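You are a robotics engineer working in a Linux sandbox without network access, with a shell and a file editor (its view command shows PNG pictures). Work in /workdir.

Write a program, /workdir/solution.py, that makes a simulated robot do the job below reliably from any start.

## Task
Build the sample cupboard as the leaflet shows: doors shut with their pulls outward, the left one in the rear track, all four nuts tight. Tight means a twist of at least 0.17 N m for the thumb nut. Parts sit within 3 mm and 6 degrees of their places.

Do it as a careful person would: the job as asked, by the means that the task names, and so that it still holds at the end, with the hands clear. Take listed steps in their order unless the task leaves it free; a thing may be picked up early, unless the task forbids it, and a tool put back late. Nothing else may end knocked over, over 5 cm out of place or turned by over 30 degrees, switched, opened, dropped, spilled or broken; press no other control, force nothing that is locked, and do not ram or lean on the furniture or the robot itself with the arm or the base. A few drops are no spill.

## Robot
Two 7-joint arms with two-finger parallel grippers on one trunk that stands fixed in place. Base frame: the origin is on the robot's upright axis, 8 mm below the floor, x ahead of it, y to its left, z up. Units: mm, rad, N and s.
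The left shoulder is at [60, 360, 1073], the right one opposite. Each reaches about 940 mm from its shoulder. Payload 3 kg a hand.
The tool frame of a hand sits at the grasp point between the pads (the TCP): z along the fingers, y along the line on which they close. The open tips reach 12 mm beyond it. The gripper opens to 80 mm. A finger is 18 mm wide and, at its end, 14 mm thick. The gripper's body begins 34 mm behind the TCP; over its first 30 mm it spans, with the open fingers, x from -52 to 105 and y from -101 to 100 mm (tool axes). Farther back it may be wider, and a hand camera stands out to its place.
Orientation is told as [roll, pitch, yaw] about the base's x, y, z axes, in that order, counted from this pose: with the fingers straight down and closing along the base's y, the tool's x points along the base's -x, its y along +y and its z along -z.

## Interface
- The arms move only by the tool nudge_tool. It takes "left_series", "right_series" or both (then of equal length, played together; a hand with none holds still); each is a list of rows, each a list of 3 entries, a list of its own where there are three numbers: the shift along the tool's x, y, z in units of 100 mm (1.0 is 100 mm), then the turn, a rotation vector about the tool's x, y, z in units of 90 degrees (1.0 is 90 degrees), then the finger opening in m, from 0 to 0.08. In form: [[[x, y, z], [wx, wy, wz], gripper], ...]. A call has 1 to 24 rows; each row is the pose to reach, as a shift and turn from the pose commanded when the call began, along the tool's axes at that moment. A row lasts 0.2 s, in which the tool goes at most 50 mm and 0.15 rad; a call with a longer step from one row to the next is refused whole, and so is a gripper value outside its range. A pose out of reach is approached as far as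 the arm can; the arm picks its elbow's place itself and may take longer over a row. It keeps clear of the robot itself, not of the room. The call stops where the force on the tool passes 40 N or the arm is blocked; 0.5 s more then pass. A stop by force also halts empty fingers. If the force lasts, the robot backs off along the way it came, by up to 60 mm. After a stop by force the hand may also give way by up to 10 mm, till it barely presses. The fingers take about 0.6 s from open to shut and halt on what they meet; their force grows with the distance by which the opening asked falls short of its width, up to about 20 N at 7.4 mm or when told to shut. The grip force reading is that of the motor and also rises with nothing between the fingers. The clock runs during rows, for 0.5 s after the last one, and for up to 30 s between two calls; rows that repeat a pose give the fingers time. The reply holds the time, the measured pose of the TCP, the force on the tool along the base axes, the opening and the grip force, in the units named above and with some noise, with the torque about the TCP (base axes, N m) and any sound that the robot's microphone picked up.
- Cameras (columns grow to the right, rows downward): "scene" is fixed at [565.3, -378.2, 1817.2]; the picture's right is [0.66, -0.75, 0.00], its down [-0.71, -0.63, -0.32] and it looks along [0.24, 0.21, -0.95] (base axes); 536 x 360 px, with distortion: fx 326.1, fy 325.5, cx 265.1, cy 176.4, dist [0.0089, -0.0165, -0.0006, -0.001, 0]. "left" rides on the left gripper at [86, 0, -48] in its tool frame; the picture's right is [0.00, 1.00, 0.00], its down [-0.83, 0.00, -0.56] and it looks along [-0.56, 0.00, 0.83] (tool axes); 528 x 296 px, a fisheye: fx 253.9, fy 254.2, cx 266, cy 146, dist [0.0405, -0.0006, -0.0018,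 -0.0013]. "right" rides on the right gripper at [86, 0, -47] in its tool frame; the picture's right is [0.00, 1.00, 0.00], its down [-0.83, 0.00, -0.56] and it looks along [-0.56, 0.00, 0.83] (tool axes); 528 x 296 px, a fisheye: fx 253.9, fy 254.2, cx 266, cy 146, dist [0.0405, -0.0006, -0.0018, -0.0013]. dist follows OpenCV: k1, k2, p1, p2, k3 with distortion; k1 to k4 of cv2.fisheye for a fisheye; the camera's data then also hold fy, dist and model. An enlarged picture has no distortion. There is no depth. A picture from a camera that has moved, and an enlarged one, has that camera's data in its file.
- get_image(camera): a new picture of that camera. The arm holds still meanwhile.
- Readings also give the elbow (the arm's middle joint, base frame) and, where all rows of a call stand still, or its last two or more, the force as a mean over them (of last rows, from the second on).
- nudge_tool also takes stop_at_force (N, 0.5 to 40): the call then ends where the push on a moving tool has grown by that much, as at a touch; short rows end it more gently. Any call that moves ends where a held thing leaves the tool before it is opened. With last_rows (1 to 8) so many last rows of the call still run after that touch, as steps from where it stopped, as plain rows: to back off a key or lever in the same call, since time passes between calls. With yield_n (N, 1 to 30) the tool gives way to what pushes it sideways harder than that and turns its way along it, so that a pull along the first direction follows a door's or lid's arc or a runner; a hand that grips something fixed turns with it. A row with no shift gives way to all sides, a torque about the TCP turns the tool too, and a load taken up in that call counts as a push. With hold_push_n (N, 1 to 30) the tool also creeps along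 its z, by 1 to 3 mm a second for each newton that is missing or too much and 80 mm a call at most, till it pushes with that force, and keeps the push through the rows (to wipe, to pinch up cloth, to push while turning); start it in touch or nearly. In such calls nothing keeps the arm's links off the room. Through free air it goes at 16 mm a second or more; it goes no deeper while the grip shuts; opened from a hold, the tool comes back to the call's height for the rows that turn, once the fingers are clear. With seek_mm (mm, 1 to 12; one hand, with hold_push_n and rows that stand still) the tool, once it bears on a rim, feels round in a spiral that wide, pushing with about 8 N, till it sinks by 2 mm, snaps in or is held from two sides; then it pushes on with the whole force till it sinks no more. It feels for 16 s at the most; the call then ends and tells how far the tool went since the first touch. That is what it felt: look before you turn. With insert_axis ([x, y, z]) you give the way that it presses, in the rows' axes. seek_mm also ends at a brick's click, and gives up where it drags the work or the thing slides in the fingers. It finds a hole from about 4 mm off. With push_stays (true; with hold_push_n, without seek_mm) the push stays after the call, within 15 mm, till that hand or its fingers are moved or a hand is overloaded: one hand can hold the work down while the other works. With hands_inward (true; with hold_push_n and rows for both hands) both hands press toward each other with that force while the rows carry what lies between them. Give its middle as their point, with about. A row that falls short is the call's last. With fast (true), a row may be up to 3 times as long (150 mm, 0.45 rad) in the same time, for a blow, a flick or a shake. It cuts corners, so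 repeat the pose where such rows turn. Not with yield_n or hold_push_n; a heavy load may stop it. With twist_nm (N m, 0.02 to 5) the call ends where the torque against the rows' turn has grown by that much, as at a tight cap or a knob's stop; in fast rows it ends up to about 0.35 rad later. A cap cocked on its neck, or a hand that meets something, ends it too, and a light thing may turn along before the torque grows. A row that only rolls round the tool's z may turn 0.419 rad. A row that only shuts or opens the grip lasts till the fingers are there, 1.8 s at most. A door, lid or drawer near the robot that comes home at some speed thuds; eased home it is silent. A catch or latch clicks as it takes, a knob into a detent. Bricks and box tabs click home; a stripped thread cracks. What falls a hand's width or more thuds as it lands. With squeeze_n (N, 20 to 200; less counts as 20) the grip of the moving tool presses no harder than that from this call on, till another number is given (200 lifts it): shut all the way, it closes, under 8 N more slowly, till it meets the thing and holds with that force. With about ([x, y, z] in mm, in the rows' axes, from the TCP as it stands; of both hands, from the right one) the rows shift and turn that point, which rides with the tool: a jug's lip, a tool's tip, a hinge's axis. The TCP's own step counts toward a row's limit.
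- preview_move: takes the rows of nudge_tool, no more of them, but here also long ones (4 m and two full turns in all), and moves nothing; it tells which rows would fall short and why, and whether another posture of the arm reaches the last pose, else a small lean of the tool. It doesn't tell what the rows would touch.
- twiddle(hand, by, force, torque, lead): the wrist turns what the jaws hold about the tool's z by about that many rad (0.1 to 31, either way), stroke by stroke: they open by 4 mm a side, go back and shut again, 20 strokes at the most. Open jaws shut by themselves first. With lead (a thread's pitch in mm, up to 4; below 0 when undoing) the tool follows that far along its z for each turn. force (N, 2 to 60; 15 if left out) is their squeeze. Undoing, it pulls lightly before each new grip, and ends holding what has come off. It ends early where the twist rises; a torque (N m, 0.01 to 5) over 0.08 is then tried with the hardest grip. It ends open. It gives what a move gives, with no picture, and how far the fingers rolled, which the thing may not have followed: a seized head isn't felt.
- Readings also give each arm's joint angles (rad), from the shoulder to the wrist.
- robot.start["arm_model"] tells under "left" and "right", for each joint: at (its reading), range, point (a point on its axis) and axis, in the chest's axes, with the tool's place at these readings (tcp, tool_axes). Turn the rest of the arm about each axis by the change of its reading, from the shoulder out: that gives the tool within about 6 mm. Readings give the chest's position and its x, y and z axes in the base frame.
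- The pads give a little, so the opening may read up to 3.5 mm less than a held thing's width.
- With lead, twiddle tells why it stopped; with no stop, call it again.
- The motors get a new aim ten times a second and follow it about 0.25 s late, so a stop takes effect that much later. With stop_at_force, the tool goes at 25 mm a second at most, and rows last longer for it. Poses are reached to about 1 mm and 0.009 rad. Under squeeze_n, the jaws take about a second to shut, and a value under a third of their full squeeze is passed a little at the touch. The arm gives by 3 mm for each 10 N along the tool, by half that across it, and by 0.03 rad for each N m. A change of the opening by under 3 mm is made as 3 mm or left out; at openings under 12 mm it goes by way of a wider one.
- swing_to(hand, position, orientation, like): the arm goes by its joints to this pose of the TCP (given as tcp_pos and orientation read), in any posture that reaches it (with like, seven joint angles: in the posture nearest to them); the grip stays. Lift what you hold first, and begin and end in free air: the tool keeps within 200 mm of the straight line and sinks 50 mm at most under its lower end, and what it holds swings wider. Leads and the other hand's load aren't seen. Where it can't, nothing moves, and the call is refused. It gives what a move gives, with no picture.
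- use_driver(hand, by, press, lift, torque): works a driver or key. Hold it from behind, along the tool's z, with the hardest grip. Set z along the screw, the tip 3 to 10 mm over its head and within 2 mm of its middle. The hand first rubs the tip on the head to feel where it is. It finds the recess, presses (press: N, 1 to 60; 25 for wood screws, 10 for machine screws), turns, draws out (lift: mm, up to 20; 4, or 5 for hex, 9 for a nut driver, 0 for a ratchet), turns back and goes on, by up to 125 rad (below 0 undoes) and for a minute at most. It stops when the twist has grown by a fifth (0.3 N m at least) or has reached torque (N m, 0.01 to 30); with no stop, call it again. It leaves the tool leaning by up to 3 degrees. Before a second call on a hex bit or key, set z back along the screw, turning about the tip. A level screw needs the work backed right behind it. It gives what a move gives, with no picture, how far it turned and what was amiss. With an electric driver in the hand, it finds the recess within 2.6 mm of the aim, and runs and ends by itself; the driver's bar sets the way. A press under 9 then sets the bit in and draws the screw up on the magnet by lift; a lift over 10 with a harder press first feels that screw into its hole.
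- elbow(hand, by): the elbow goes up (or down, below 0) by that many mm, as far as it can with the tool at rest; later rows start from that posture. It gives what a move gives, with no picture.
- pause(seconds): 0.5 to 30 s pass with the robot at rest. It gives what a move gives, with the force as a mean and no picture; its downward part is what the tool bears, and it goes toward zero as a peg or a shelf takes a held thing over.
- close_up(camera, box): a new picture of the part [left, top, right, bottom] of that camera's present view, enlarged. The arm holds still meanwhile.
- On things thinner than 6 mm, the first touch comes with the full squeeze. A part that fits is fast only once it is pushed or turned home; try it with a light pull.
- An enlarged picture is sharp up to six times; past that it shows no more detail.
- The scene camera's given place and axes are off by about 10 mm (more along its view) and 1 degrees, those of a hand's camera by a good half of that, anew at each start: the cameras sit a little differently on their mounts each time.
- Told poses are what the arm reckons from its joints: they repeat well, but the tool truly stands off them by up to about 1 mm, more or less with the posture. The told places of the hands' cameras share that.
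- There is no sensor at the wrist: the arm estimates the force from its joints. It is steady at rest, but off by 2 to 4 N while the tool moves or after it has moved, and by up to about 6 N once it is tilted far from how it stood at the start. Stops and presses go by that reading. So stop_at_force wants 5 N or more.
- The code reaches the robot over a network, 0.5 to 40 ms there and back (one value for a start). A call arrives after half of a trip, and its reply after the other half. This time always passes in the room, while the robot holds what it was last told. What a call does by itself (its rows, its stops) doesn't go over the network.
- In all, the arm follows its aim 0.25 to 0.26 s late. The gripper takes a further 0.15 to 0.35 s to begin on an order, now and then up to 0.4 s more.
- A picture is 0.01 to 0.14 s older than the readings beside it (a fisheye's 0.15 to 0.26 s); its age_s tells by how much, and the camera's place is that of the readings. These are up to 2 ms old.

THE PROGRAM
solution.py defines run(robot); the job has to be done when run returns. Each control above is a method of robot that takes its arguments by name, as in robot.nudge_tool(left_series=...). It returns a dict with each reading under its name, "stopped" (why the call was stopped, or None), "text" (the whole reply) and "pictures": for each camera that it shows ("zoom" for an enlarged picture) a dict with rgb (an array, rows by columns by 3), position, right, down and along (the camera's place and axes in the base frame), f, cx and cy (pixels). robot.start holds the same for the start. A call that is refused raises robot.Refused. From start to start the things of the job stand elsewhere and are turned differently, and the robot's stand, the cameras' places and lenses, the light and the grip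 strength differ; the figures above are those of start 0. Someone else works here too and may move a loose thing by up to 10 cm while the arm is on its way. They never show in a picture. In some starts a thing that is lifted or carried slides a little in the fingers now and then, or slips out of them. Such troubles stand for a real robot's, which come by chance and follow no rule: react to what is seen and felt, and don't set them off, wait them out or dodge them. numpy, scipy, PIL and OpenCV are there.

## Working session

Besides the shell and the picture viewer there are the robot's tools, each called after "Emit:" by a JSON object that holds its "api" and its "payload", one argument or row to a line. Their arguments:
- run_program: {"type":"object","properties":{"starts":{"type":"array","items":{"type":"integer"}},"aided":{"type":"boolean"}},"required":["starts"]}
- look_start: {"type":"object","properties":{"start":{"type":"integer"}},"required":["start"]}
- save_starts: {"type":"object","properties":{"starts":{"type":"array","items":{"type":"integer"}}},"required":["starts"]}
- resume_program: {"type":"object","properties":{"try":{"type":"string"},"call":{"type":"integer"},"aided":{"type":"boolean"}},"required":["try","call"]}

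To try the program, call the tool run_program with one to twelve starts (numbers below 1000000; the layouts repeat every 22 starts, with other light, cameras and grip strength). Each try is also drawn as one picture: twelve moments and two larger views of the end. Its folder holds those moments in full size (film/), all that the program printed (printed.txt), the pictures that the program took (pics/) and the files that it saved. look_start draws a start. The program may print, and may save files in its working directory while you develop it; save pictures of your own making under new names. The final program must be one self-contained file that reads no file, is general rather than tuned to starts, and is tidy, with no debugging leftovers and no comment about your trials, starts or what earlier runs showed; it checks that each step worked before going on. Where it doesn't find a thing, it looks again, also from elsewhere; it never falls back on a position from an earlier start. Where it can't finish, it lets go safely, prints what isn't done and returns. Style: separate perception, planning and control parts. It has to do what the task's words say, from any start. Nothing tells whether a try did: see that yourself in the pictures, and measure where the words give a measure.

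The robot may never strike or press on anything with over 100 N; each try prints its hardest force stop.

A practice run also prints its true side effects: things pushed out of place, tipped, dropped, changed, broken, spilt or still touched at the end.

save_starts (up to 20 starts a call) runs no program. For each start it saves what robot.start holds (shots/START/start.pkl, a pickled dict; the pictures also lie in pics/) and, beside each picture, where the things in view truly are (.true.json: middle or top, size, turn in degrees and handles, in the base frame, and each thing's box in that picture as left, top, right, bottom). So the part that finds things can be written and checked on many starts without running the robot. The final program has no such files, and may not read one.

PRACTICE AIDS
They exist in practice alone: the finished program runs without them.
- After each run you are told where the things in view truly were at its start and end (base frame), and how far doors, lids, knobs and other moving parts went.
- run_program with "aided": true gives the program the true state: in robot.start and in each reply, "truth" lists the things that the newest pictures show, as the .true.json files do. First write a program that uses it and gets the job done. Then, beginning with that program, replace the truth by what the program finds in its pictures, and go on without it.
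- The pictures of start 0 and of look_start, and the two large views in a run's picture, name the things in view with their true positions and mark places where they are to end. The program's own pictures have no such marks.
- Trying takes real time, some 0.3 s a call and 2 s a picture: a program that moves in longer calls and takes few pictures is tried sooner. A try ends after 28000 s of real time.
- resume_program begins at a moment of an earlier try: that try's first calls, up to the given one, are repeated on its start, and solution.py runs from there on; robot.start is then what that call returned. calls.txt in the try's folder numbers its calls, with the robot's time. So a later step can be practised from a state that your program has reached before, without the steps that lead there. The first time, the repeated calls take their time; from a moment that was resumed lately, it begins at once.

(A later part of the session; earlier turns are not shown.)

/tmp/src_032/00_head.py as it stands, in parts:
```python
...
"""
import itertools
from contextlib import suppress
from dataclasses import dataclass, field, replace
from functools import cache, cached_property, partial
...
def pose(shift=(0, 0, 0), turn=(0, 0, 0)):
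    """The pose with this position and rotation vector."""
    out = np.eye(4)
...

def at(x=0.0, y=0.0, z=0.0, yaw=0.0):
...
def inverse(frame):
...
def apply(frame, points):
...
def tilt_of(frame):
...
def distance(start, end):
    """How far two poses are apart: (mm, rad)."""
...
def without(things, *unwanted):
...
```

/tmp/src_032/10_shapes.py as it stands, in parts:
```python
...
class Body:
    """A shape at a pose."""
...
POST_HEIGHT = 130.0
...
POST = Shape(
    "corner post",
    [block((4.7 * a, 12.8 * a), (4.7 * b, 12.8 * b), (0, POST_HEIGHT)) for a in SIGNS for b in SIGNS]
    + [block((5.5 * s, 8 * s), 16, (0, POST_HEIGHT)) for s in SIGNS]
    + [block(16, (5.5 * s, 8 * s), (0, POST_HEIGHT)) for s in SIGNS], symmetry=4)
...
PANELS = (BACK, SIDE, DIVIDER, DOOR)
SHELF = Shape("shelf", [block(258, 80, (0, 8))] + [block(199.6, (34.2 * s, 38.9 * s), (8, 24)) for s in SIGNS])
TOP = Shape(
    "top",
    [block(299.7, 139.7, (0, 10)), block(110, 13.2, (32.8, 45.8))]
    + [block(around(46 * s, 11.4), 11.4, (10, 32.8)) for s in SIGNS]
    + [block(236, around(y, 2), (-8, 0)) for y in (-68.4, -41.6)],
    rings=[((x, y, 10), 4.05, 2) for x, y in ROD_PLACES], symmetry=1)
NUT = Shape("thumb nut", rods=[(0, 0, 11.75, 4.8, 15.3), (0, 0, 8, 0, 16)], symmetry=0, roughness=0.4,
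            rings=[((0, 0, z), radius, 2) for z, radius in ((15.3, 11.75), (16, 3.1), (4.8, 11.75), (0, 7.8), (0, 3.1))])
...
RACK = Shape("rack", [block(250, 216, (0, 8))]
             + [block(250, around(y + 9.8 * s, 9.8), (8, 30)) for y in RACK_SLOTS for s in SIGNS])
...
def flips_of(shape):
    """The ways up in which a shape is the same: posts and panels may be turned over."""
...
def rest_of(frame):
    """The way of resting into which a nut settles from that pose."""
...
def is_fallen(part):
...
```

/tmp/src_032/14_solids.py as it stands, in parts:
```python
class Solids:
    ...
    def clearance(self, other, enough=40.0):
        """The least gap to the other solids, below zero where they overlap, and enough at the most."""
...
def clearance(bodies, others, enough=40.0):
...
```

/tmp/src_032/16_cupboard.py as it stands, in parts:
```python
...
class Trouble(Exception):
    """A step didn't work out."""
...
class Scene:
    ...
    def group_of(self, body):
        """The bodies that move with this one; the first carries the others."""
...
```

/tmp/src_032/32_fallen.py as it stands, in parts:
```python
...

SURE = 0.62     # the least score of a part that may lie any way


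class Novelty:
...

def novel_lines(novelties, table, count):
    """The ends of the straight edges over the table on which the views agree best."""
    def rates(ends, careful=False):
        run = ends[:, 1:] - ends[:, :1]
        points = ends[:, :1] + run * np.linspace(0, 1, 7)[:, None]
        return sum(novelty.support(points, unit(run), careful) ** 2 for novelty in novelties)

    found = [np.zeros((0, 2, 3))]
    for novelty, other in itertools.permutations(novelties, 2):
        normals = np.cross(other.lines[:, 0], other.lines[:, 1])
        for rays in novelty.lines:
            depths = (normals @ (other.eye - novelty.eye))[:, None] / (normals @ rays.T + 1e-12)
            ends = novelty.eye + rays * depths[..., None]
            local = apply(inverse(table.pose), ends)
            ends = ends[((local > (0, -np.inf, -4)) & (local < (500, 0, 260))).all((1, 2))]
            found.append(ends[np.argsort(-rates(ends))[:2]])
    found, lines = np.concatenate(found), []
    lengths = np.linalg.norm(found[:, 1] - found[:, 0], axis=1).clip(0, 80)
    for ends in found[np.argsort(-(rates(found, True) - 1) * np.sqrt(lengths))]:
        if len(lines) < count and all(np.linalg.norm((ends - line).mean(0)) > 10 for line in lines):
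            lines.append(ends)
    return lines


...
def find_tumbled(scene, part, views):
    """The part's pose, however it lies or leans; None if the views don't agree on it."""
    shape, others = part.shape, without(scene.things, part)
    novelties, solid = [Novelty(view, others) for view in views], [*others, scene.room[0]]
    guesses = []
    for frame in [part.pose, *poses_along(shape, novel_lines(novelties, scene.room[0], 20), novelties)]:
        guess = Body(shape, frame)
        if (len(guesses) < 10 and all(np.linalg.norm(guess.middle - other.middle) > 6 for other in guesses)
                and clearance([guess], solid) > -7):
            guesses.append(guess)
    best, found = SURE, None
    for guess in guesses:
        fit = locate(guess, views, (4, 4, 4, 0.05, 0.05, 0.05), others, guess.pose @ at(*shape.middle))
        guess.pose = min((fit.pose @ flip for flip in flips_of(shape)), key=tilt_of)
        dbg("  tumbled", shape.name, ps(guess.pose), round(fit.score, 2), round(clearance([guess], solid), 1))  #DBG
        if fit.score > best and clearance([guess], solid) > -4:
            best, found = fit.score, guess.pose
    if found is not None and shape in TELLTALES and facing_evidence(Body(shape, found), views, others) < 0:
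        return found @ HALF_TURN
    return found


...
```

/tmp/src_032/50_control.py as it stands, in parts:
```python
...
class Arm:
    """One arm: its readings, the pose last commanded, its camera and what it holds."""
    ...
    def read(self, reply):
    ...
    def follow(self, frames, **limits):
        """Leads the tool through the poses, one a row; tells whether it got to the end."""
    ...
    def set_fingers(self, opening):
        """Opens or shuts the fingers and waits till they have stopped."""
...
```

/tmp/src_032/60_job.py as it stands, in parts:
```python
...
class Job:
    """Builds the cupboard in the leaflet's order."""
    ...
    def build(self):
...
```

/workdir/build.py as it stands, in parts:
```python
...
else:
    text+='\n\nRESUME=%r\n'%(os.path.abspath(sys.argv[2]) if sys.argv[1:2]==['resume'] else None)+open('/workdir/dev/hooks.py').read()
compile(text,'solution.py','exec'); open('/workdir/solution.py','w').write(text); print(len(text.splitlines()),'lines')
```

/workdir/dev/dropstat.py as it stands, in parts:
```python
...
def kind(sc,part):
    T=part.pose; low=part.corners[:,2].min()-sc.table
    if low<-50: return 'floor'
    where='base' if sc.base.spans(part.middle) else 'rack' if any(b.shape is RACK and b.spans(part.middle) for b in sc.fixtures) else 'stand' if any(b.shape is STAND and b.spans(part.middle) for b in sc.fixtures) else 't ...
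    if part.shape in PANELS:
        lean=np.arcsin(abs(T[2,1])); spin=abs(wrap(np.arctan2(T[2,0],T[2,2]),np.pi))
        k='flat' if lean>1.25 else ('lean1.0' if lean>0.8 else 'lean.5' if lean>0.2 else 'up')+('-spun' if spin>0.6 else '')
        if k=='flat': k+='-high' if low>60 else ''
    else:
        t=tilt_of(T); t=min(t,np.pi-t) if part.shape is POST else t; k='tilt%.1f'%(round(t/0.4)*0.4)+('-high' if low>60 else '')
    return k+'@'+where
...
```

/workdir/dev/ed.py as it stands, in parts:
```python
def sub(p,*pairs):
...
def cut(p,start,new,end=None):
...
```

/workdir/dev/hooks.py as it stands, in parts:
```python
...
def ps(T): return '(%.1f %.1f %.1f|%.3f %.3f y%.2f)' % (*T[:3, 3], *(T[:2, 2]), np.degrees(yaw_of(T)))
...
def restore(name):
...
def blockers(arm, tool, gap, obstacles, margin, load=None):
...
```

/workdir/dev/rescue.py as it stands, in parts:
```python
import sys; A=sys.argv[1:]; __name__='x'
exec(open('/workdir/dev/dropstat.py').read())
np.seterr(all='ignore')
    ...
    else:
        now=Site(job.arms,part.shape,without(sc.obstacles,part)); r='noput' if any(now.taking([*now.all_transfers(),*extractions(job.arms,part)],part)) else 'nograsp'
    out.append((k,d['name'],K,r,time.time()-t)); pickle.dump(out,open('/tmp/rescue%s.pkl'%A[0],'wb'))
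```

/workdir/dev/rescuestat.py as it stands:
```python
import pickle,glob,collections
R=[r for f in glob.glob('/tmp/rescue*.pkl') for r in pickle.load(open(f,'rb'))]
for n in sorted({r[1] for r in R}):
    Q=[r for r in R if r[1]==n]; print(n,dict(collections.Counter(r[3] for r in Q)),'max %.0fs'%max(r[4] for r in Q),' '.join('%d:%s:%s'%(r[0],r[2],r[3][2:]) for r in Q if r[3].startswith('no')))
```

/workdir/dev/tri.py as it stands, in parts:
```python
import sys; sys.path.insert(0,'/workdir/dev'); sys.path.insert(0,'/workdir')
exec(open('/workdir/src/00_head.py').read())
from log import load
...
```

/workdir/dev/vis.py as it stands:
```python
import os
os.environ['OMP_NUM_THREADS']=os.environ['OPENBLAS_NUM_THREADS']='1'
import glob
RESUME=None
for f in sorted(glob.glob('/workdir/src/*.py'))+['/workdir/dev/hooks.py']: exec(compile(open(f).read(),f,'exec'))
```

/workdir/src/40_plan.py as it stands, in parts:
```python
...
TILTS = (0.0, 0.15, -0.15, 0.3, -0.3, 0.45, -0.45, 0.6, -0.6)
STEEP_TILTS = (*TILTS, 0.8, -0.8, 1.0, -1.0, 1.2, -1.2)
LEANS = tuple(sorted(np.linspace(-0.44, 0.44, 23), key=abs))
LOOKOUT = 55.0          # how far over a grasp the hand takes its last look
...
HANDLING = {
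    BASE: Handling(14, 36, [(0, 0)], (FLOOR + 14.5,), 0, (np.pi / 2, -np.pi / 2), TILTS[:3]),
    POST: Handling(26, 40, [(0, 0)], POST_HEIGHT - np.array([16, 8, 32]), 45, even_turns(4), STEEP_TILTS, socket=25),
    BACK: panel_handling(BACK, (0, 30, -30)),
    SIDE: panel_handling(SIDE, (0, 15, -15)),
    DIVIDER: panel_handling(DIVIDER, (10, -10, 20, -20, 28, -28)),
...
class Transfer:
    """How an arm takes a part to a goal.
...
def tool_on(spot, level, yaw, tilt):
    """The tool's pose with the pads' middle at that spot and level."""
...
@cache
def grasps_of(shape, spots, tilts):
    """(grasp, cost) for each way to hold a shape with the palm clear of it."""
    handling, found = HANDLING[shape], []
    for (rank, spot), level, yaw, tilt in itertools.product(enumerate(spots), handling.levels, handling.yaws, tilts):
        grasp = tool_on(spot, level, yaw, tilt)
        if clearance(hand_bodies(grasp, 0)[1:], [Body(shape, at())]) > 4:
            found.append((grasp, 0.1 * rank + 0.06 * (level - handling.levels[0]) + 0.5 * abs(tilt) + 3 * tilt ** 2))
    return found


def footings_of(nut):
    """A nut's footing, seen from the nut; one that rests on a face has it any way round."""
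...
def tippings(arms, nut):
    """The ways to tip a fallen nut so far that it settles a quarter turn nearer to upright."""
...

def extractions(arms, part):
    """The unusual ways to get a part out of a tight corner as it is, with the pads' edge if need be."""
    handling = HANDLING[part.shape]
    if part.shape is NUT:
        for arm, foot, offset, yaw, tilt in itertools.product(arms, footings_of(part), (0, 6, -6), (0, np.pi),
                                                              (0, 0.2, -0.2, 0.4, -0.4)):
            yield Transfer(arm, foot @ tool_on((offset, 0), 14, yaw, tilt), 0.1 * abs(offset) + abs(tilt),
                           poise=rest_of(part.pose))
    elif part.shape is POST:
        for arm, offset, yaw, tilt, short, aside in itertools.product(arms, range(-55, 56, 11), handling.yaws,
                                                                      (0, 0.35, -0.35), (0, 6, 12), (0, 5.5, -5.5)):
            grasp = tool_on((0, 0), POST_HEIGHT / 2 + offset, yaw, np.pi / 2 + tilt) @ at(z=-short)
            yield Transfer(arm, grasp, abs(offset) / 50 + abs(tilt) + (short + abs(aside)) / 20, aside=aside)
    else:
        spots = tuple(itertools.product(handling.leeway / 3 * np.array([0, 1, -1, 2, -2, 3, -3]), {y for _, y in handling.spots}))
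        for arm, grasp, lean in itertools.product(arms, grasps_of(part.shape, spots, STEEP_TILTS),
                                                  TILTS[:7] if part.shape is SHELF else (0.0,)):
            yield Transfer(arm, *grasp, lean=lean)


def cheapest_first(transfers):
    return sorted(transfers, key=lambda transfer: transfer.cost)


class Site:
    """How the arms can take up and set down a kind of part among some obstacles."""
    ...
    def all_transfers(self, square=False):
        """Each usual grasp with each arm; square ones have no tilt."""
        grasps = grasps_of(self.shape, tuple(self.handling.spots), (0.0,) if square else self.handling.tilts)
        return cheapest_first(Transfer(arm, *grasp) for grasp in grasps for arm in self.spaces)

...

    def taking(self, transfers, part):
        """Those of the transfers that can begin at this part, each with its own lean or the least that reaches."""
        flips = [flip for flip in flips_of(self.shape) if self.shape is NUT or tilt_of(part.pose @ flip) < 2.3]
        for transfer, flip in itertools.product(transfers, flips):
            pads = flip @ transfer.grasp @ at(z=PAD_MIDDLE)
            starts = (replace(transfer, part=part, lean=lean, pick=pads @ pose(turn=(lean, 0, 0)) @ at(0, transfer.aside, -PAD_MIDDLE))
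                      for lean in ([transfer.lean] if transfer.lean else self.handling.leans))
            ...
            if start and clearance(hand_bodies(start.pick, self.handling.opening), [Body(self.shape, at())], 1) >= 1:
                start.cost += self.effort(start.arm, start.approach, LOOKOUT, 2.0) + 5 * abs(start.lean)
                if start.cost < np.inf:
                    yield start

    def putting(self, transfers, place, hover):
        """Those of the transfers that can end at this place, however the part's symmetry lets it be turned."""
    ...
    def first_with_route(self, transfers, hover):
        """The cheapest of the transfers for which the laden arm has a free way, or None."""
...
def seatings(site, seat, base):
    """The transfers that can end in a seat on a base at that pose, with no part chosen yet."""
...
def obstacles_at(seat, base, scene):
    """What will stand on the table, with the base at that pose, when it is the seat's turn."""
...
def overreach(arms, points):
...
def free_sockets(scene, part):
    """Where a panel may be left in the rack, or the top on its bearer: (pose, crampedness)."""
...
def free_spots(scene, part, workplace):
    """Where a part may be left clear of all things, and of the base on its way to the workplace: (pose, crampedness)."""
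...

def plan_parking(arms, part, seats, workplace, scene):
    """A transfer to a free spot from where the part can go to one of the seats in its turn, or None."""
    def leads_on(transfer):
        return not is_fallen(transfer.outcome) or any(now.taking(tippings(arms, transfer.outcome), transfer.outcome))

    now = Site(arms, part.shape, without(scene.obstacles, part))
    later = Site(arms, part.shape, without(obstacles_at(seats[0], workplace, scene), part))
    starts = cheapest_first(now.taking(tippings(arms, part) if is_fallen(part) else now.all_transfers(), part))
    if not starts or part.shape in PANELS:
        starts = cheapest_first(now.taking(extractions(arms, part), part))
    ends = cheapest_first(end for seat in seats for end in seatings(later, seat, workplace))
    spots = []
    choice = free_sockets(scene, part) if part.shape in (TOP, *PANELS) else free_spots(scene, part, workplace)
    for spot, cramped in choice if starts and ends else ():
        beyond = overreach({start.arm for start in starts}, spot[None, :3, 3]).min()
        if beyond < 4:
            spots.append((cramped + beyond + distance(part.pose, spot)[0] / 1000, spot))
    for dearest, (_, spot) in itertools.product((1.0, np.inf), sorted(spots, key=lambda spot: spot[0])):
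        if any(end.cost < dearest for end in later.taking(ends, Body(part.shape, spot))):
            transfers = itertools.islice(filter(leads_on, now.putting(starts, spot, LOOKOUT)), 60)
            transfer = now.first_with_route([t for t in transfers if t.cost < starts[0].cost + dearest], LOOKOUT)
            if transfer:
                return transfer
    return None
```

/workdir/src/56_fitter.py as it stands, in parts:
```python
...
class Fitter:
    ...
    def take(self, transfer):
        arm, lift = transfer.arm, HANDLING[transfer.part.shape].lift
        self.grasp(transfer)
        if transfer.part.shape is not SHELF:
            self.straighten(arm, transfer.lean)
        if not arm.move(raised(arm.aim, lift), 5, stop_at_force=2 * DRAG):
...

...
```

```bash
cd /workdir && python3 - <<'E'
exec(open('/workdir/dev/ed.py').read())
cut('40_plan.py','def plan_parking(','''def plan_parking(arms, part, seats, workplace, scene):
    """A transfer to a free spot from where the part can go to one of the seats in its turn, or None."""
    def leads_on(transfer):
        return not is_fallen(transfer.outcome) or any(now.taking(tippings(arms, transfer.outcome), transfer.outcome))

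    def spots_for(starts):
        rated = []
        for spot, cramped in choice if starts and ends else ():
            beyond = overreach({start.arm for start in starts}, spot[None, :3, 3]).min()
            if beyond < 4:
                rated.append((cramped + beyond + distance(part.pose, spot)[0] / 1000, spot))
        return [spot for _, spot in sorted(rated, key=lambda rating: rating[0])]

    now = Site(arms, part.shape, without(scene.obstacles, part))
    later = Site(arms, part.shape, without(obstacles_at(seats[0], workplace, scene), part))
    ends = cheapest_first(end for seat in seats for end in seatings(later, seat, workplace))
    choice = list(free_sockets(scene, part) if part.shape in (TOP, *PANELS) else free_spots(scene, part, workplace))
    for ways in (tippings(arms, part) if is_fallen(part) else now.all_transfers(), extractions(arms, part)):
        starts = cheapest_first(now.taking(ways, part))
        for dearest, spot in itertools.product((1.0, np.inf), spots_for(starts)):
            if any(end.cost < dearest for end in later.taking(ends, Body(part.shape, spot))):
                transfers = itertools.islice(filter(leads_on, now.putting(starts, spot, LOOKOUT)), 60)
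                transfer = now.first_with_route([t for t in transfers if t.cost < starts[0].cost + dearest], LOOKOUT)
                if transfer:
                    return transfer
    return None


''')
sub('40_plan.py','''        for arm, grasp, lean in itertools.product(arms, grasps_of(part.shape, spots, STEEP_TILTS),
                                                  TILTS[:7] if part.shape is SHELF else (0.0,)):
            yield Transfer(arm, *grasp, lean=lean)
''','''        manners = [{"lean": lean} for lean in TILTS[:7]] if part.shape is SHELF else [{"aside": aside} for aside in (0, 10, -10)]
        for arm, grasp, manner in itertools.product(arms, grasps_of(part.shape, spots, STEEP_TILTS), manners):
            yield Transfer(arm, *grasp, **manner)
''','''            if any(end.cost < dearest for end in later.taking(ends, Body(part.shape, spot))):
''','''            if any(end.cost < dearest for end in later.taking((e for e in ends if e.cost < dearest), Body(part.shape, spot))):
''')
s=open('/workdir/build.py').read()
s=s.replace("+open('/workdir/dev/hooks.py').read()","+'DROPS=%r\\n'%(sys.argv[sys.argv.index('drops')+1:] if 'drops' in sys.argv else [])+open('/workdir/dev/hooks.py').read()")
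open('/workdir/build.py','w').write(s)
open('/workdir/dev/hooks.py','a').write('''
if DROPS:
    _travel, _dropped, _rng, _persist = Arm.travel, [], np.random.default_rng(), Job.persist
    def travel(arm, frames):
        p = arm.part
        if p and any(n in p.shape.name for n in DROPS) and p not in _dropped and len(frames) > 8:
            _dropped.append(p); _travel(arm, frames[:int(len(frames) * _rng.uniform(0.3, 1.0))])
            arm.opening = 60; arm.follow([arm.aim] * 3); arm.set_fingers(0)
        return _travel(arm, frames)
    def persist(job, seats):
        if not any(n in p.shape.name for n in DROPS for p in job.scene.loose): raise Trouble('test over')
        return _persist(job, seats)
    Arm.travel, Job.persist = travel, persist
''')
E
tail -c 200 src/40_plan.py; head -3 src/50_control.py; python3 build.py drops post
```

```text
               transfer = now.first_with_route([t for t in transfers if t.cost < starts[0].cost + dearest], LOOKOUT)
                if transfer:
                    return transfer
    return None


# ======================================================================
# Control
# ======================================================================
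2992 lines
```

Emit:
{"api": "run_program", "payload": {
  "starts": [166,169,173,175],
  "aided": true
}}

```text
start 166: the simulator could not run this start; take another

start 169: the simulator could not run this start; take another

start 173: the simulator could not run this start; take another

start 175: the simulator could not run this start; take another
```

```bash
cd /workdir; df -h . /tmp | cat; du -sh runs; ls -d runs/03[3-9]* 2>/dev/null; ls -la runs/033* 2>/dev/null | head -20; free -m; ps aux --sort=-%cpu | head -5 | cut -c1-150
```

```text
Filesystem      Size  Used Avail Use% Mounted on
/dev/vda        252G   11G   71G  13% /
/dev/vda        252G   11G   71G  13% /
8.8G	runs
               total        used        free      shared  buff/cache   available
Mem:            3984         418        3387          13         463        3566
Swap:              0           0           0
USER       PID %CPU %MEM    VSZ   RSS TTY      STAT START   TIME COMMAND
root     10331  0.5  0.0      0     0 ?        I    19:47   0:52 [kdamond.0]
root         1  0.4  0.3  68244 15196 ?        S<Ll 06:51   4:25 /process_api --firecracker-init --addr 0.0.0.0:2024 --max-ws-buffer-size 32768 --bloc
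root     11298  0.0  0.0      0     0 ?        I    21:28   0:01 [kworker/1:1-cgroup_pidlist_destroy]
```

Emit:
{"api": "run_program", "payload": {
  "starts": [188,191,195,197],
  "aided": true
}}

```text
start 188: the program ran to its end; ended at 950 s after 525 calls; force stops 1, the hardest at 40 N; side effects: cab post0 was dropped, not set down; cab post1 was dropped, not set down; cab post3 was dropped, not set down; cab post2 was dropped, not set down; picture: runs/034_start188/film.png
truly, at the start (base frame, mm): cupboard base middle [721.0, -90.0, 815.0], turned -100.0 degrees; corner post middle [598.0, -340.0, 807.0], turned -88.0 degrees; corner post middle [658.0, -337.0, 807.0], turned -88.0 degrees; corner post middle [718.0, -335.0, 807.0], turned -88.0 degrees; corner post middle [778.0, -332.0, 807.0], turned -88.0 degrees; back panel middle [848.0, 212.0, 804.0], turned -106.0 degrees; side panel middle [701.0, 172.0, 804.0], turned -106.0 degrees; sliding door middle [747.0, 306.0, 802.0], turned -106.0 degrees; side panel middle [761.0, 154.0, 804.0], turned -106.0 degrees; sliding door middle [806.0, 289.0, 802.0], turned -106.0 degrees; divider panel middle [661.0, 236.0, 773.0], turned -106.0 degrees; lipped shelf middle [864.0, -71.0, 742.0], turned -102.0 degrees; cupboard top middle [663.0, -515.0, 763.0], turned 162.0 degrees; thumb nut middle [625.0, 34.0, 738.0], turned -117.0 degrees; thumb nut middle [591.0, -27.0, 738.0], turned 56.0 degrees; thumb nut middle [606.0, -84.0, 738.0], turned 177.0 degrees
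truly, at the end (base frame, mm): cupboard base middle [613.0, -65.0, 815.0], turned -104.0 degrees; corner post middle [699.0, 53.0, 811.0], turned 166.0 degrees; corner post middle [593.0, 80.0, 811.0], turned 76.0 degrees; corner post middle [755.0, -327.0, 755.0], turned 18.0 degrees; corner post middle [767.0, -32.0, 743.0], turned -62.0 degrees; back panel middle [848.0, 212.0, 804.0], turned -106.0 degrees; side panel middle [701.0, 172.0, 804.0], turned -106.0 degrees; sliding door middle [747.0, 306.0, 802.0], turned -106.0 degrees; side panel middle [761.0, 154.0, 804.0], turned -106.0 degrees; sliding door middle [806.0, 289.0, 802.0], turned -106.0 degrees; divider panel middle [661.0, 236.0, 773.0], turned -106.0 degrees; lipped shelf middle [867.0, -72.0, 742.0], turned -102.0 degrees; cupboard top middle [663.0, -515.0, 763.0], turned 162.0 degrees; thumb nut middle [810.0, -234.0, 738.0], turned 49.0 degrees; thumb nut middle [836.0, -383.0, 738.0], turned 132.0 degrees; thumb nut middle [758.0, -404.0, 738.0], turned -107.0 degrees
solution.py:2988: UserWarning: Gimbal lock detected. Setting third angle to zero since it is not possible to uniquely determine all angles.
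  return _travel(arm, frames)
Stopped, as no arm can bring the rear right post to its place. Not done: rear right post, front right post, back panel, left side panel, right side panel, divider, shelf, left door, right door, top, rear left nut, rear right nut, front left nut, front right nut.

start 191: the program ran to its end; ended at 753 s after 533 calls; force stops 0; side effects: cab post1 was dropped, not set down; cab post2 was dropped, not set down; cab post0 was dropped, not set down; cab post3 was dropped, not set down; picture: runs/034_start191/film.png
truly, at the start (base frame, mm): cupboard base middle [635.0, -122.0, 819.0], turned -96.0 degrees; corner post middle [468.0, -352.0, 811.0], turned -102.0 degrees; corner post middle [527.0, -364.0, 811.0], turned -102.0 degrees; corner post middle [586.0, -376.0, 811.0], turned -102.0 degrees; corner post middle [645.0, -388.0, 811.0], turned -102.0 degrees; back panel middle [747.0, 180.0, 808.0], turned -118.0 degrees; side panel middle [595.0, 171.0, 808.0], turned -118.0 degrees; sliding door middle [667.0, 293.0, 806.0], turned -118.0 degrees; side panel middle [650.0, 141.0, 808.0], turned -118.0 degrees; sliding door middle [722.0, 264.0, 806.0], turned -118.0 degrees; divider panel middle [569.0, 241.0, 777.0], turned -118.0 degrees; lipped shelf middle [762.0, -146.0, 746.0], turned -96.0 degrees; cupboard top middle [596.0, -509.0, 767.0], turned 174.0 degrees; thumb nut middle [531.0, -13.0, 742.0], turned -62.0 degrees; thumb nut middle [470.0, -117.0, 742.0], turned 158.0 degrees; thumb nut middle [441.0, -184.0, 742.0], turned -65.0 degrees
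truly, at the end (base frame, mm): cupboard base middle [513.0, -69.0, 819.0], turned -96.0 degrees; corner post middle [582.0, 59.0, 815.0], turned -6.0 degrees; corner post middle [473.0, 72.0, 815.0], turned -96.0 degrees; corner post middle [444.0, -197.0, 815.0], turned -96.0 degrees; corner post middle [553.0, -209.0, 815.0], turned -6.0 degrees; back panel middle [747.0, 180.0, 808.0], turned -118.0 degrees; side panel middle [595.0, 171.0, 808.0], turned -118.0 degrees; sliding door middle [667.0, 293.0, 806.0], turned -118.0 degrees; side panel middle [650.0, 141.0, 808.0], turned -118.0 degrees; sliding door middle [722.0, 264.0, 806.0], turned -118.0 degrees; divider panel middle [569.0, 241.0, 777.0], turned -118.0 degrees; lipped shelf middle [762.0, -146.0, 746.0], turned -96.0 degrees; cupboard top middle [596.0, -509.0, 767.0], turned 174.0 degrees; thumb nut middle [759.0, 60.0, 742.0], turned 66.0 degrees; thumb nut middle [724.0, -381.0, 742.0], turned 107.0 degrees; thumb nut middle [755.0, -325.0, 742.0], turned -71.0 degrees
Stopped, as test over. Not done: back panel, left side panel, right side panel, divider, shelf, left door, right door, top, rear left nut, rear right nut, front left nut, front right nut.

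start 195: the program ran to its end; ended at 564 s after 312 calls; force stops 0; side effects: none; picture: runs/034_start195/film.png
truly, at the start (base frame, mm): cupboard base middle [622.0, 19.0, 830.0], turned -92.0 degrees; corner post middle [515.0, -237.0, 822.0], turned -89.0 degrees; corner post middle [575.0, -236.0, 822.0], turned -89.0 degrees; corner post middle [635.0, -235.0, 822.0], turned -89.0 degrees; corner post middle [695.0, -233.0, 822.0], turned -89.0 degrees; back panel middle [667.0, 332.0, 819.0], turned -98.0 degrees; side panel middle [527.0, 270.0, 819.0], turned -98.0 degrees; sliding door middle [553.0, 410.0, 817.0], turned -98.0 degrees; side panel middle [588.0, 262.0, 819.0], turned -98.0 degrees; sliding door middle [614.0, 402.0, 817.0], turned -98.0 degrees; divider panel middle [478.0, 328.0, 788.0], turned -98.0 degrees; lipped shelf middle [768.0, 25.0, 757.0], turned -87.0 degrees; cupboard top middle [726.0, -401.0, 778.0], turned 179.0 degrees; thumb nut middle [475.0, 127.0, 753.0], turned 38.0 degrees; thumb nut middle [478.0, 16.0, 753.0], turned -128.0 degrees; thumb nut middle [475.0, -56.0, 753.0], turned 145.0 degrees
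truly, at the end (base frame, mm): cupboard base middle [531.0, 34.0, 830.0], turned -96.0 degrees; corner post middle [515.0, -237.0, 822.0], turned -89.0 degrees; corner post middle [575.0, -236.0, 822.0], turned -89.0 degrees; corner post middle [562.0, 157.0, 774.0], turned 5.0 degrees; corner post middle [713.0, 34.0, 777.0], turned 68.0 degrees; back panel middle [667.0, 332.0, 819.0], turned -98.0 degrees; side panel middle [527.0, 270.0, 819.0], turned -98.0 degrees; sliding door middle [553.0, 410.0, 817.0], turned -98.0 degrees; side panel middle [588.0, 262.0, 819.0], turned -98.0 degrees; sliding door middle [614.0, 402.0, 817.0], turned -98.0 degrees; divider panel middle [478.0, 328.0, 788.0], turned -98.0 degrees; lipped shelf middle [770.0, 25.0, 757.0], turned -87.0 degrees; cupboard top middle [726.0, -401.0, 778.0], turned 179.0 degrees; thumb nut middle [745.0, 230.0, 753.0], turned 171.0 degrees; thumb nut middle [727.0, -151.0, 753.0], turned 49.0 degrees; thumb nut middle [778.0, -189.0, 753.0], turned 144.0 degrees
Stopped, as no arm can bring the rear left post to its place. Not done: rear left post, rear right post, front left post, front right post, back panel, left side panel, right side panel, divider, shelf, left door, right door, top, rear left nut, rear right nut, front left nut, front right nut.

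start 197: the program ran to its end; ended at 1055 s after 670 calls; force stops 0; side effects: cab post3 was dropped, not set down; cab post0 was dropped, not set down; cab post2 was dropped, not set down; cab post1 was dropped, not set down; picture: runs/034_start197/film.png
truly, at the start (base frame, mm): cupboard base middle [637.0, 64.0, 830.0], turned -86.0 degrees; corner post middle [541.0, -141.0, 823.0], turned -94.0 degrees; corner post middle [601.0, -146.0, 823.0], turned -94.0 degrees; corner post middle [661.0, -151.0, 823.0], turned -94.0 degrees; corner post middle [721.0, -155.0, 823.0], turned -94.0 degrees; back panel middle [762.0, 441.0, 819.0], turned -85.0 degrees; side panel middle [640.0, 350.0, 819.0], turned -85.0 degrees; sliding door middle [633.0, 492.0, 818.0], turned -85.0 degrees; side panel middle [702.0, 356.0, 819.0], turned -85.0 degrees; sliding door middle [695.0, 498.0, 818.0], turned -85.0 degrees; divider panel middle [580.0, 395.0, 789.0], turned -85.0 degrees; lipped shelf middle [775.0, 167.0, 758.0], turned -88.0 degrees; cupboard top middle [728.0, -321.0, 779.0], turned -169.0 degrees; thumb nut middle [459.0, 218.0, 754.0], turned -168.0 degrees; thumb nut middle [504.0, 159.0, 754.0], turned -43.0 degrees; thumb nut middle [526.0, 4.0, 754.0], turned 24.0 degrees
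truly, at the end (base frame, mm): cupboard base middle [521.0, 77.0, 830.0], turned -86.0 degrees; corner post middle [456.0, 208.0, 827.0], turned 94.0 degrees; corner post middle [585.0, -53.0, 827.0], turned -86.0 degrees; corner post middle [475.0, -62.0, 827.0], turned -85.0 degrees; corner post middle [566.0, 216.0, 827.0], turned -176.0 degrees; back panel middle [762.0, 441.0, 819.0], turned -85.0 degrees; side panel middle [640.0, 350.0, 819.0], turned -85.0 degrees; sliding door middle [633.0, 492.0, 818.0], turned -85.0 degrees; side panel middle [702.0, 356.0, 819.0], turned -85.0 degrees; sliding door middle [695.0, 498.0, 818.0], turned -85.0 degrees; divider panel middle [580.0, 395.0, 789.0], turned -85.0 degrees; lipped shelf middle [776.0, 167.0, 758.0], turned -88.0 degrees; cupboard top middle [728.0, -321.0, 779.0], turned -169.0 degrees; thumb nut middle [510.0, -212.0, 754.0], turned -74.0 degrees; thumb nut middle [765.0, -76.0, 754.0], turned 95.0 degrees; thumb nut middle [582.0, -226.0, 754.0], turned -62.0 degrees
Stopped, as test over. Not done: back panel, left side panel, right side panel, divider, shelf, left door, right door, top, rear left nut, rear right nut, front left nut, front right nut.
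```

```bash
cd /workdir && for s in 188 191 195 197; do echo "-- $s"; W=130 dev/d 034_start$s "TROUBLE|SHORT|found|aside.*|take corner|held" | grep -v "slipped out\|aside.*0.000 -*0.000 y" | uniq -f1 | head -26; done; python3 dev/stops.py '034*'
```

```text
-- 188
187 take corner post right 0.41 (0.4 0.0 116.5|0.149 0.000 y0.00) 0
213 found corner post (726.9 -87.8 742.7|0.005 0.001 y2.15) (726.5 -90.5 751.6|0.852 0.508 y136.90)
213 take corner post right 0.41 (0.4 0.0 116.5|0.149 0.000 y0.00) 0
239 found corner post (619.7 -254.2 742.2|0.003 0.002 y1.92) (612.5 -257.5 744.2|-0.853 -0.522 y121.48)
239 take corner post right 0.41 (0.4 0.0 116.5|0.149 0.000 y0.00) 0
274 found corner post (713.6 -259.2 742.6|0.003 0.003 y1.81) (642.9 -732.7 783.2|0.111 0.945 y-7.01)
274 take corner post right 0.36 (-0.0 -0.4 116.5|-0.000 -0.149 y90.00) 0
280 TROUBLE the corner post isn't where it was advance>fill>insert>take>grasp>measure
294 found corner post (642.9 -732.7 783.2|0.111 0.945 y-7.01) (666.9 -746.1 753.1|-0.969 0.247 y-105.05)
294 take corner post right 0.38 (-0.0 -0.4 116.5|-0.000 -0.149 y90.00) 0
323 found corner post (684.6 -76.2 742.8|-0.001 0.003 y1.94) (780.3 -187.1 745.7|-0.760 0.650 y52.97)
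323 aside (612.5 -257.5 744.2|-0.853 -0.522 y121.48) (506.4 -320.9 743.5|-0.239 -0.971 y166.19)
323 take corner post right 1.23 (-0.0 -2.3 86.1|-0.000 -0.939 y90.00) -27
344 take corner post right 4.41 (-0.0 -2.3 98.9|-0.000 -0.932 y-90.00) -16
373 held [1.18 -0.29 -0.01 -5.41 0.8 -2.12]
392 aside (780.3 -187.1 745.7|-0.760 0.650 y52.97) (478.8 -256.8 743.5|0.970 -0.245 y102.40)
392 take corner post right 1.6 (-13.6 0.0 71.0|-0.939 0.000 y180.00) -56
430 take corner post right 0.31 (0.0 0.0 13.5|0.000 0.000 y180.00) 0
463 held [1.31 -0.74 -4.05 -1.78 -0.04 -3.3]
486 TROUBLE no arm can bring the rear right post to its place advance>fill>plan
-- 191
199 take corner post right 0.35 (0.0 0.0 116.5|0.000 0.000 y180.00) 0
225 found corner post (475.2 -229.7 746.0|0.007 -0.003 y167.59) (596.1 -327.1 747.1|-0.646 0.763 y40.25)
225 take corner post right 0.35 (-0.4 0.0 116.5|-0.149 0.000 y180.00) 0
265 found corner post (548.6 -330.6 746.5|0.005 -0.004 y167.92) (641.9 -186.9 747.3|-0.815 -0.533 y36.53)
265 take corner post right 0.41 (0.0 0.0 116.5|0.000 0.000 y180.00) 0
295 found corner post (517.6 -294.4 746.5|0.009 -0.004 y166.01) (518.8 -293.6 744.3|0.003 -0.015 y-178.75)
295 take corner post right 0.41 (0.0 0.0 116.5|0.000 0.000 y-90.00) 0
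324 held [0.86 -0.03 -4.5 19.64 -2.3 0.89]
343 take corner post right 0.39 (-0.4 0.0 116.5|-0.149 0.000 y180.00) 0
373 found corner post (487.5 -283.7 745.7|0.004 -0.004 y168.29) (486.8 -283.6 734.9|0.015 -0.001 y-175.82)
373 take corner post right 0.39 (-0.4 0.0 116.5|-0.149 0.000 y180.00) 0
403 held [0.22 -1.06 -1.29 1.95 -4.29 -1.11]
425 take corner post right 2.74 (2.1 0.0 30.6|0.841 0.000 y180.00) -16
454 held [-0.28 1.3 -1.17 2.87 -1.66 0.36]
470 take corner post right 5.19 (0.0 -2.3 15.1|0.000 -0.932 y90.00) 0
504 held [-1.13 1.13 0.13 1.29 2.47 5.08]
-- 195
153 TROUBLE the thumb nut isn't where it was advance>make_room>put_aside>shift>take>grasp>measure
183 found thumb nut (461.4 -133.5 746.1|0.000 -0.000 y-0.00) (490.5 -177.9 746.0|-0.000 0.000 y0.00)
200 take corner post right 0.78 (-0.4 0.0 116.5|-0.149 0.000 y180.00) 0
240 found corner post (623.3 63.8 757.7|0.006 0.002 y-179.50) (654.6 63.0 762.9|0.876 -0.398 y-143.68)
240 take corner post right 0.78 (-0.4 0.0 116.5|-0.149 0.000 y180.00) 0
286 found corner post (601.5 135.7 756.7|-0.000 0.001 y-178.97) (510.1 196.4 773.2|0.812 -0.583 y-133.05)
286 TROUBLE no arm can bring the rear left post to its place advance>fill>plan
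-- 197
193 take corner post left 0.67 (-0.4 0.0 116.5|-0.149 0.000 y180.00) 0
232 found corner post (490.0 69.1 757.5|-0.006 0.005 y-4.36) (622.9 -33.9 758.6|0.138 0.990 y171.08)
232 take corner post left 0.75 (-0.4 0.0 116.5|-0.149 0.000 y180.00) 0
264 found corner post (580.9 157.6 757.8|-0.004 0.005 y-4.21) (601.7 157.5 758.6|1.000 0.016 y90.92)
264 take corner post left 0.75 (-0.0 -0.4 116.5|-0.000 -0.149 y-90.00) 0
300 found corner post (585.9 3.1 758.0|-0.001 -0.004 y-4.10) (511.9 135.8 789.2|0.417 -0.909 y9.07)
300 take corner post right 4.41 (-2.3 -0.0 31.1|-0.932 -0.000 y0.00) -16
331 held [0.91 0.35 0.09 1.01 2.49 -2.31]
361 take corner post right 1.16 (-0.0 -0.4 116.5|-0.000 -0.149 y90.00) 0
423 found corner post (590.9 157.5 757.8|-0.001 0.002 y-4.57) (475.7 291.3 759.6|0.640 -0.746 y39.23)
423 take corner post left 3.61 (0.0 2.1 99.4|0.000 0.841 y-90.00) -16
452 held [0.03 0.78 -1.44 15.05 5.64 -24.28]
468 aside (622.9 -33.9 758.6|0.138 0.990 y171.08) (689.7 144.6 759.1|0.069 -0.998 y30.55)
468 take corner post left 1.37 (-8.0 0.0 67.9|-0.939 0.000 y0.00) -51
499 aside (475.7 291.3 759.6|0.640 -0.746 y39.23) (461.7 489.9 759.1|0.069 -0.998 y3.98)
499 take corner post left 4.61 (0.0 2.3 31.1|-0.000 0.932 y-90.00) -16
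524 take corner post left 4.32 (0.0 2.3 31.1|-0.000 0.932 y90.00) -16
554 held [-0.56 -0.01 -0.08 1.69 0.96 -10.98]
573 aside (689.7 144.6 759.1|0.069 -0.998 y30.55) (663.0 120.6 759.1|0.317 -0.948 y45.04)
573 take corner post right 3.34 (1.8 -0.0 123.7|0.717 -0.000 y180.00) 8
603 take corner post right 3.36 (1.8 -0.0 115.7|0.717 -0.000 y180.00) 0
632 held [0.89 -0.1 -0.02 -1.49 -2.1 -1.79]
034_start188 416 {'right_series': 3} row 1 ( [726.5, -143.4, 758.5] [-0.7, 0.2, 0.5] | take corner post r | gripped 26.6 [-0.7  0.3  0.4]
```

```bash
cd /workdir && cat > dev/t9.py <<'E'
import sys; A=sys.argv[1:]
exec(open('/workdir/dev/vis.py').read())
np.seterr(all='ignore')
for f in A:
    d=restore(f); job=restore(sorted(glob.glob(os.path.dirname(f)+'/job_*'))[-1])['job']; sc=d['scene'] if 'scene' in d else job.scene
    if 'part' in d: d['part'].pose=find_tumbled(sc,d['part'],d['views'])
    for part in sc.loose:
        if tilt_of(part.pose)<0.3: continue
        others=without(sc.obstacles,part); now=Site(job.arms,part.shape,others)
        print(part.shape.name,ps(part.pose),'rel',apply(inverse(sc.base.pose),part.middle),[(o.shape.name,int(clearance([part],[o]))) for o in others if clearance([part],[o])<30],len(list(now.taking([*now.all_transfers(),*extractions(job.arms,part)],part))))
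        out=[]
        for T in [*now.all_transfers(),*extractions(job.arms,part)]:
            for fl in flips_of(part.shape):
                b=blockers(T.arm,part.pose@fl@T.grasp@at(y=T.aside),HANDLING[part.shape].opening,others,2)
                out.append((-min([9]+[-50 if x.startswith('posture') else float(x.split()[-1]) for x in b]),T.arm.side,round(float(T.cost),1),b[:3]))
        print('    ',sorted(out)[0])
E
python3 dev/t9.py $(ls runs/034_start195/tumbled_*|tail -1) $(ls runs/034_start188/job_*|tail -1); python3 mont.py /tmp/a.png 2 1 $(ls runs/034_start195/v/028*_zoom.png | tail -2)
```

```text
Traceback (most recent call last):
  File "/workdir/dev/t9.py", line 2, in <module>
    exec(open('/workdir/dev/vis.py').read())
    ~~~~^^^^^^^^^^^^^^^^^^^^^^^^^^^^^^^^^^^^
  File "<string>", line 5, in <module>
  File "/workdir/dev/hooks.py", line 102, in <module>
    if DROPS:
       ^^^^^
NameError: name 'DROPS' is not defined
```

View /tmp/a.png

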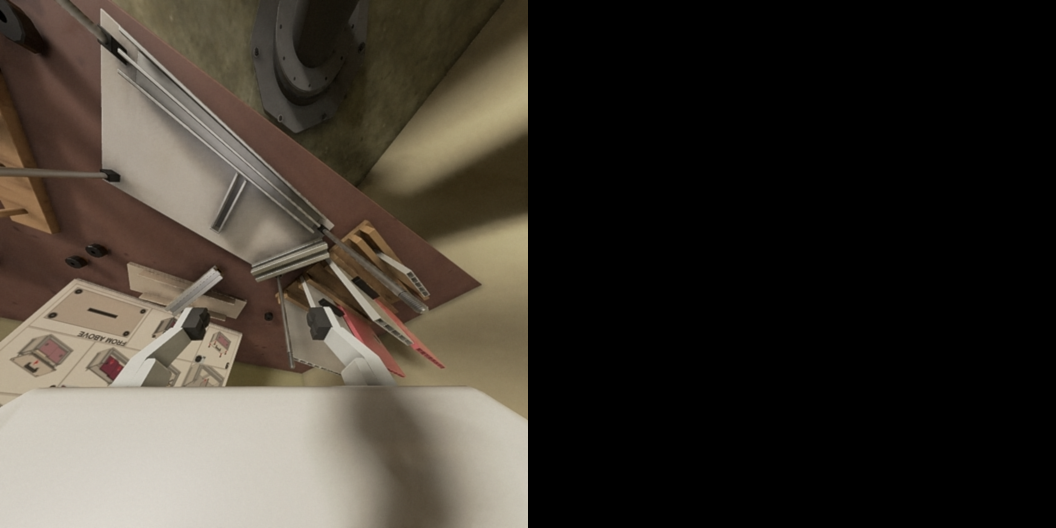

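```bash
cd /workdir && sed -i "s/^if DROPS:/if globals().get('DROPS'):/" dev/hooks.py && python3 dev/t9.py $(ls runs/034_start195/tumbled_*|tail -1) $(ls runs/034_start188/job_*|tail -1)
```

```text
corner post (654.6 63.0 762.9|0.876 -0.398 y-143.68) rel [-21.73 180.08  35.14] [('shelf', 0), ('table', 2)] 483
     (-9, 'left', 0.0, [])
corner post (510.1 196.4 773.2|0.812 -0.583 y-133.05) rel [-126.87   19.53   28.2 ] [('base', 0), ('side panel', 17), ('rack', 17), ('table', 15)] 0
     (2.0, 'left', 2.0, ['palm/back panel 1', 'camera/base -2'])
corner post (666.9 -746.1 753.1|-0.969 0.247 y-105.05) rel [647.45 155.21  22.77] [('table', 5), ('clutter', -35)] 0
     (49.0, 'right', 1.5, ['fingers/clutter -43', 'palm/table -6', 'palm/clutter -49'])
corner post (726.5 -90.5 751.6|0.852 0.508 y136.90) rel [-48.32 162.58  28.77] [('shelf', -2), ('table', 5)] 0
     (-2.0, 'left', 1.7, ['palm/corner post 2'])
```

```bash
cd /workdir && sed -n 1,32p src/00_head.py && python3 - <<'E'
exec(open('/workdir/dev/ed.py').read())
cut('40_plan.py','def extractions(','''def extractions(arms, part):
    """Unusual ways, drawn by lot, to get a part out of a tight corner as it is, with the pads' edge if need be."""
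    handling, lots = HANDLING[part.shape], random.Random(0)
    play, footings = (handling.opening - handling.thickness) / 2 - 1.5, footings_of(part)
    for arm in arms * 1500 * min(8, len(handling.yaws) * 2):
        shares = offset, tilt, short, aside, lean = [lots.uniform(-1, 1) for _ in range(5)]
        yaw, poise = lots.choice(handling.yaws), at()
        if part.shape is NUT:
            grasp = lots.choice(footings) @ tool_on((6 * offset, 0), 14, lots.choice((0, np.pi)), 0.5 * tilt)
            lean, poise = 0.0, rest_of(part.pose)
        elif part.shape is POST:
            grasp = tool_on((0, 0), POST_HEIGHT * (0.5 + 0.45 * offset), yaw, np.pi / 2 + tilt) @ at(z=-12 * abs(short))
        else:
            spot = handling.leeway * offset, lots.choice(handling.spots)[1]
            grasp = tool_on(spot, lots.choice(handling.levels), yaw, max(STEEP_TILTS) * tilt)
        yield Transfer(arm, grasp, 0.5 * np.square(shares).sum(), lean=max(LEANS) * lean, aside=play * aside, poise=poise)


''','def cheapest_first')
sub('40_plan.py','''    def taking(self, transfers, part):''','''    def taking(self, transfers, part, margin=2.0):''','start.approach, LOOKOUT, 2.0)','start.approach, LOOKOUT, margin)',
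'''    for ways in (tippings(arms, part) if is_fallen(part) else now.all_transfers(), extractions(arms, part)):
        starts = cheapest_first(now.taking(ways, part))
''','''    for starts in map(cheapest_first, beginnings()):
''','''    def spots_for(starts):
''','''    def beginnings():
        yield now.taking(tippings(arms, part) if is_fallen(part) else now.all_transfers(), part)
        yield itertools.islice(now.taking(cheapest_first(extractions(arms, part)), part, 1.0), 150)

    def spots_for(starts):
''','''            if any(end.cost < dearest for end in later.taking((e for e in ends if e.cost < dearest), Body(part.shape, spot))):
''','''            if any(end.cost < dearest for end in later.taking(ends, Body(part.shape, spot))):
''','''@cache
def grasps_of(shape, spots, tilts):
    """(grasp, cost) for each way to hold a shape with the palm clear of it."""
''','''@cache
def grasps_of(shape, tilts):
    """(grasp, cost) for each way to hold a shape with the palm clear of it."""
''','enumerate(spots), handling.levels','enumerate(handling.spots), handling.levels','grasps_of(self.shape, tuple(self.handling.spots), (0.0,)','grasps_of(self.shape, (0.0,)')
sub('00_head.py','import itertools\n','import itertools\nimport random\n')
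sub('56_fitter.py','''        self.grasp(transfer)
        if transfer.part.shape is not SHELF:
''','''        self.grasp(transfer)
        if self.scene.group_of(transfer.part)[0].shape is RACK:
''')
sub('32_fallen.py','''def novel_lines(novelties, table, count):
    """The ends of the straight edges over the table on which the views agree best."""''','''def novel_lines(novelties, table, point, count):
    """The ends of the straight edges over the table, round a point, on which the views agree best."""''',
'''            ends = ends[((local > (0, -np.inf, -4)) & (local < (500, 0, 260))).all((1, 2))]
''','''            ends = ends[((local > (0, -np.inf, -4)) & (local < (500, 0, 260)) & (abs(ends - point) < ROAM)).all((1, 2))]
''','novel_lines(novelties, scene.room[0], 20)','novel_lines(novelties, scene.room[0], part.middle, 20)',
'''SURE = 0.62     # the least score of a part that may lie any way
''','''SURE = 0.62     # the least score of a part that may lie any way
ROAM = 300.0    # how far it may have got from where it was last known to be
''')
E
grep -n "def carries" -A8 src/*.py; grep -h "tumbled corner" runs/034_start*/dbg.txt | awk '{print $1,$(NF-1)}' | sort -k1,1 -k2,2nr | awk '!s[$1]++{printf "%s %s  ",$1,$2}'
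```

```text
"""Builds the sample cupboard with two arms.

The file has five parts: geometry, the kit's shapes, perception, planning and
control; the job at its end ties them together. Units are mm, rad, N and s.
A pose is a 4 x 4 matrix; unless said otherwise it is given in the base frame.
"""
import itertools
from contextlib import suppress
from dataclasses import dataclass, field, replace
from functools import cache, cached_property, partial

import cv2
import numpy as np
from scipy.spatial import cKDTree
from scipy.spatial.transform import Rotation

# ======================================================================
# Geometry
# ======================================================================

UP = np.array([0.0, 0.0, 1.0])
SIDES = ("left", "right")
FINGERS_DOWN = np.diag([-1.0, 1.0, -1.0, 1.0])


def pose(shift=(0, 0, 0), turn=(0, 0, 0)):
    """The pose with this position and rotation vector."""
    out = np.eye(4)
    out[:3, :3] = cv2.Rodrigues(np.array(turn, float))[0]
    out[:3, 3] = shift
    return out

src/10_shapes.py:148:    def carries(self, part):
src/10_shapes.py-149-        """Whether the part stands on this body."""
src/10_shapes.py-150-        foot = apply(inverse(self.pose), part.pose[:3, 3]) - 4 * UP
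src/10_shapes.py-151-        return bool(((foot > self.shape.low) & (foot < self.shape.high)).all()) and tilt_of(part.pose) < 0.2
src/10_shapes.py-152-
src/10_shapes.py-153-
src/10_shapes.py-154-def fluted_panel(name, width, height, flutes, blocks=(), rings=(), symmetry=2):
src/10_shapes.py-155-    """A twin-wall panel; the mouths of its flutes show in its upper and lower edge."""
src/10_shapes.py-156-    pitch = (width - 1.25) / flutes
[213 0.75  [225 0.87  [232 0.91  [234 0.54  [239 0.84  [240 0.8  [264 0.85  [265 0.9  [274 0.75  [286 0.85  [294 0.67  [295 0.74  [300 0.84  [323 0.72  [373 0.86  [406 0.49  [419 0.48  [423 0.77  
```

```bash
cd /workdir && python3 - <<'E'
exec(open('/workdir/dev/ed.py').read())
sub('40_plan.py','arms * 1500 * min(8, len(handling.yaws) * 2):','arms * 8000:')
sub('32_fallen.py','[*others, scene.room[0]]','others + scene.room')
s=open('/workdir/dev/rescue.py').read()
s=s.replace("r='noput' if any(now.taking([*now.all_transfers(),*extractions(job.arms,part)],part)) else","r='noput' if any(now.taking([*now.all_transfers(),*extractions(job.arms,part)],part,1.0)) else")
open('/workdir/dev/rescue.py','w').write(s)
s=open('/workdir/dev/dropstat.py').read().replace('np.arcsin(abs(T[2,1]))','np.arcsin(min(1,abs(T[2,1])))'); open('/workdir/dev/dropstat.py','w').write(s)
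E
python3 build.py; rm -f /tmp/rescue*.pkl; nohup python3 dev/rescue.py 0 5 > /tmp/o1 2>&1 & cd /workdir; sleep 3; nohup python3 dev/rescue.py 1 5 > /tmp/o2 2>&1 & sleep 560; cat /tmp/o1 /tmp/o2 | tail; python3 dev/rescuestat.py
```

```text
2995 lines
back panel {'lost': 1, 'nograsp': 3, 'aside': 1, 'direct': 4} max 34s 85:lean1.0@table:grasp 150:lean1.0@table:grasp 155:lean1.0-spun@table:grasp
corner post {'direct': 23, 'aside': 3, 'lost': 1} max 275s 
divider {'nograsp': 1, 'direct': 2, 'lost': 4, 'aside': 1} max 37s 40:lean1.0@table:grasp
door {'lost': 5, 'direct': 11, 'nograsp': 2} max 38s 56:up@table:grasp 186:lean.5-spun@table:grasp
shelf {'direct': 5, 'aside': 2} max 28s 
side panel {'noput': 1, 'lost': 9, 'direct': 4, 'aside': 1, 'nograsp': 3} max 35s 25:up-spun@base:put 31:lean1.0-spun@table:grasp 101:lean1.0-spun@table:grasp 161:lean1.0@rack:grasp
top {'direct': 8, 'aside': 1} max 0s 
```

```bash
cd /workdir && for i in $(seq 56); do pgrep -f dev/rescue.py >/dev/null || break; sleep 10; done; python3 dev/rescuestat.py
```

```text
back panel {'lost': 1, 'nograsp': 3, 'aside': 2, 'direct': 6, 'noput': 1} max 34s 85:lean1.0@table:grasp 150:lean1.0@table:grasp 155:lean1.0-spun@table:grasp 416:up@rack:put
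corner post {'direct': 31, 'aside': 10, 'lost': 2} max 275s 
divider {'nograsp': 3, 'direct': 4, 'lost': 5, 'aside': 1} max 46s 40:lean1.0@table:grasp 301:lean1.0@table:grasp 371:lean1.0@base:grasp
door {'lost': 8, 'direct': 13, 'nograsp': 4, 'aside': 1} max 38s 56:up@table:grasp 186:lean.5-spun@table:grasp 316:lean1.0@table:grasp 386:lean1.0@table:grasp
shelf {'direct': 5, 'aside': 8} max 35s 
side panel {'noput': 1, 'lost': 13, 'direct': 7, 'aside': 1, 'nograsp': 5} max 35s 25:up-spun@base:put 31:lean1.0-spun@table:grasp 101:lean1.0-spun@table:grasp 161:lean1.0@rack:grasp 296:lean.5@table:grasp 431:lean1.0-spun@table:grasp
top {'direct': 12, 'aside': 2} max 0s 
```

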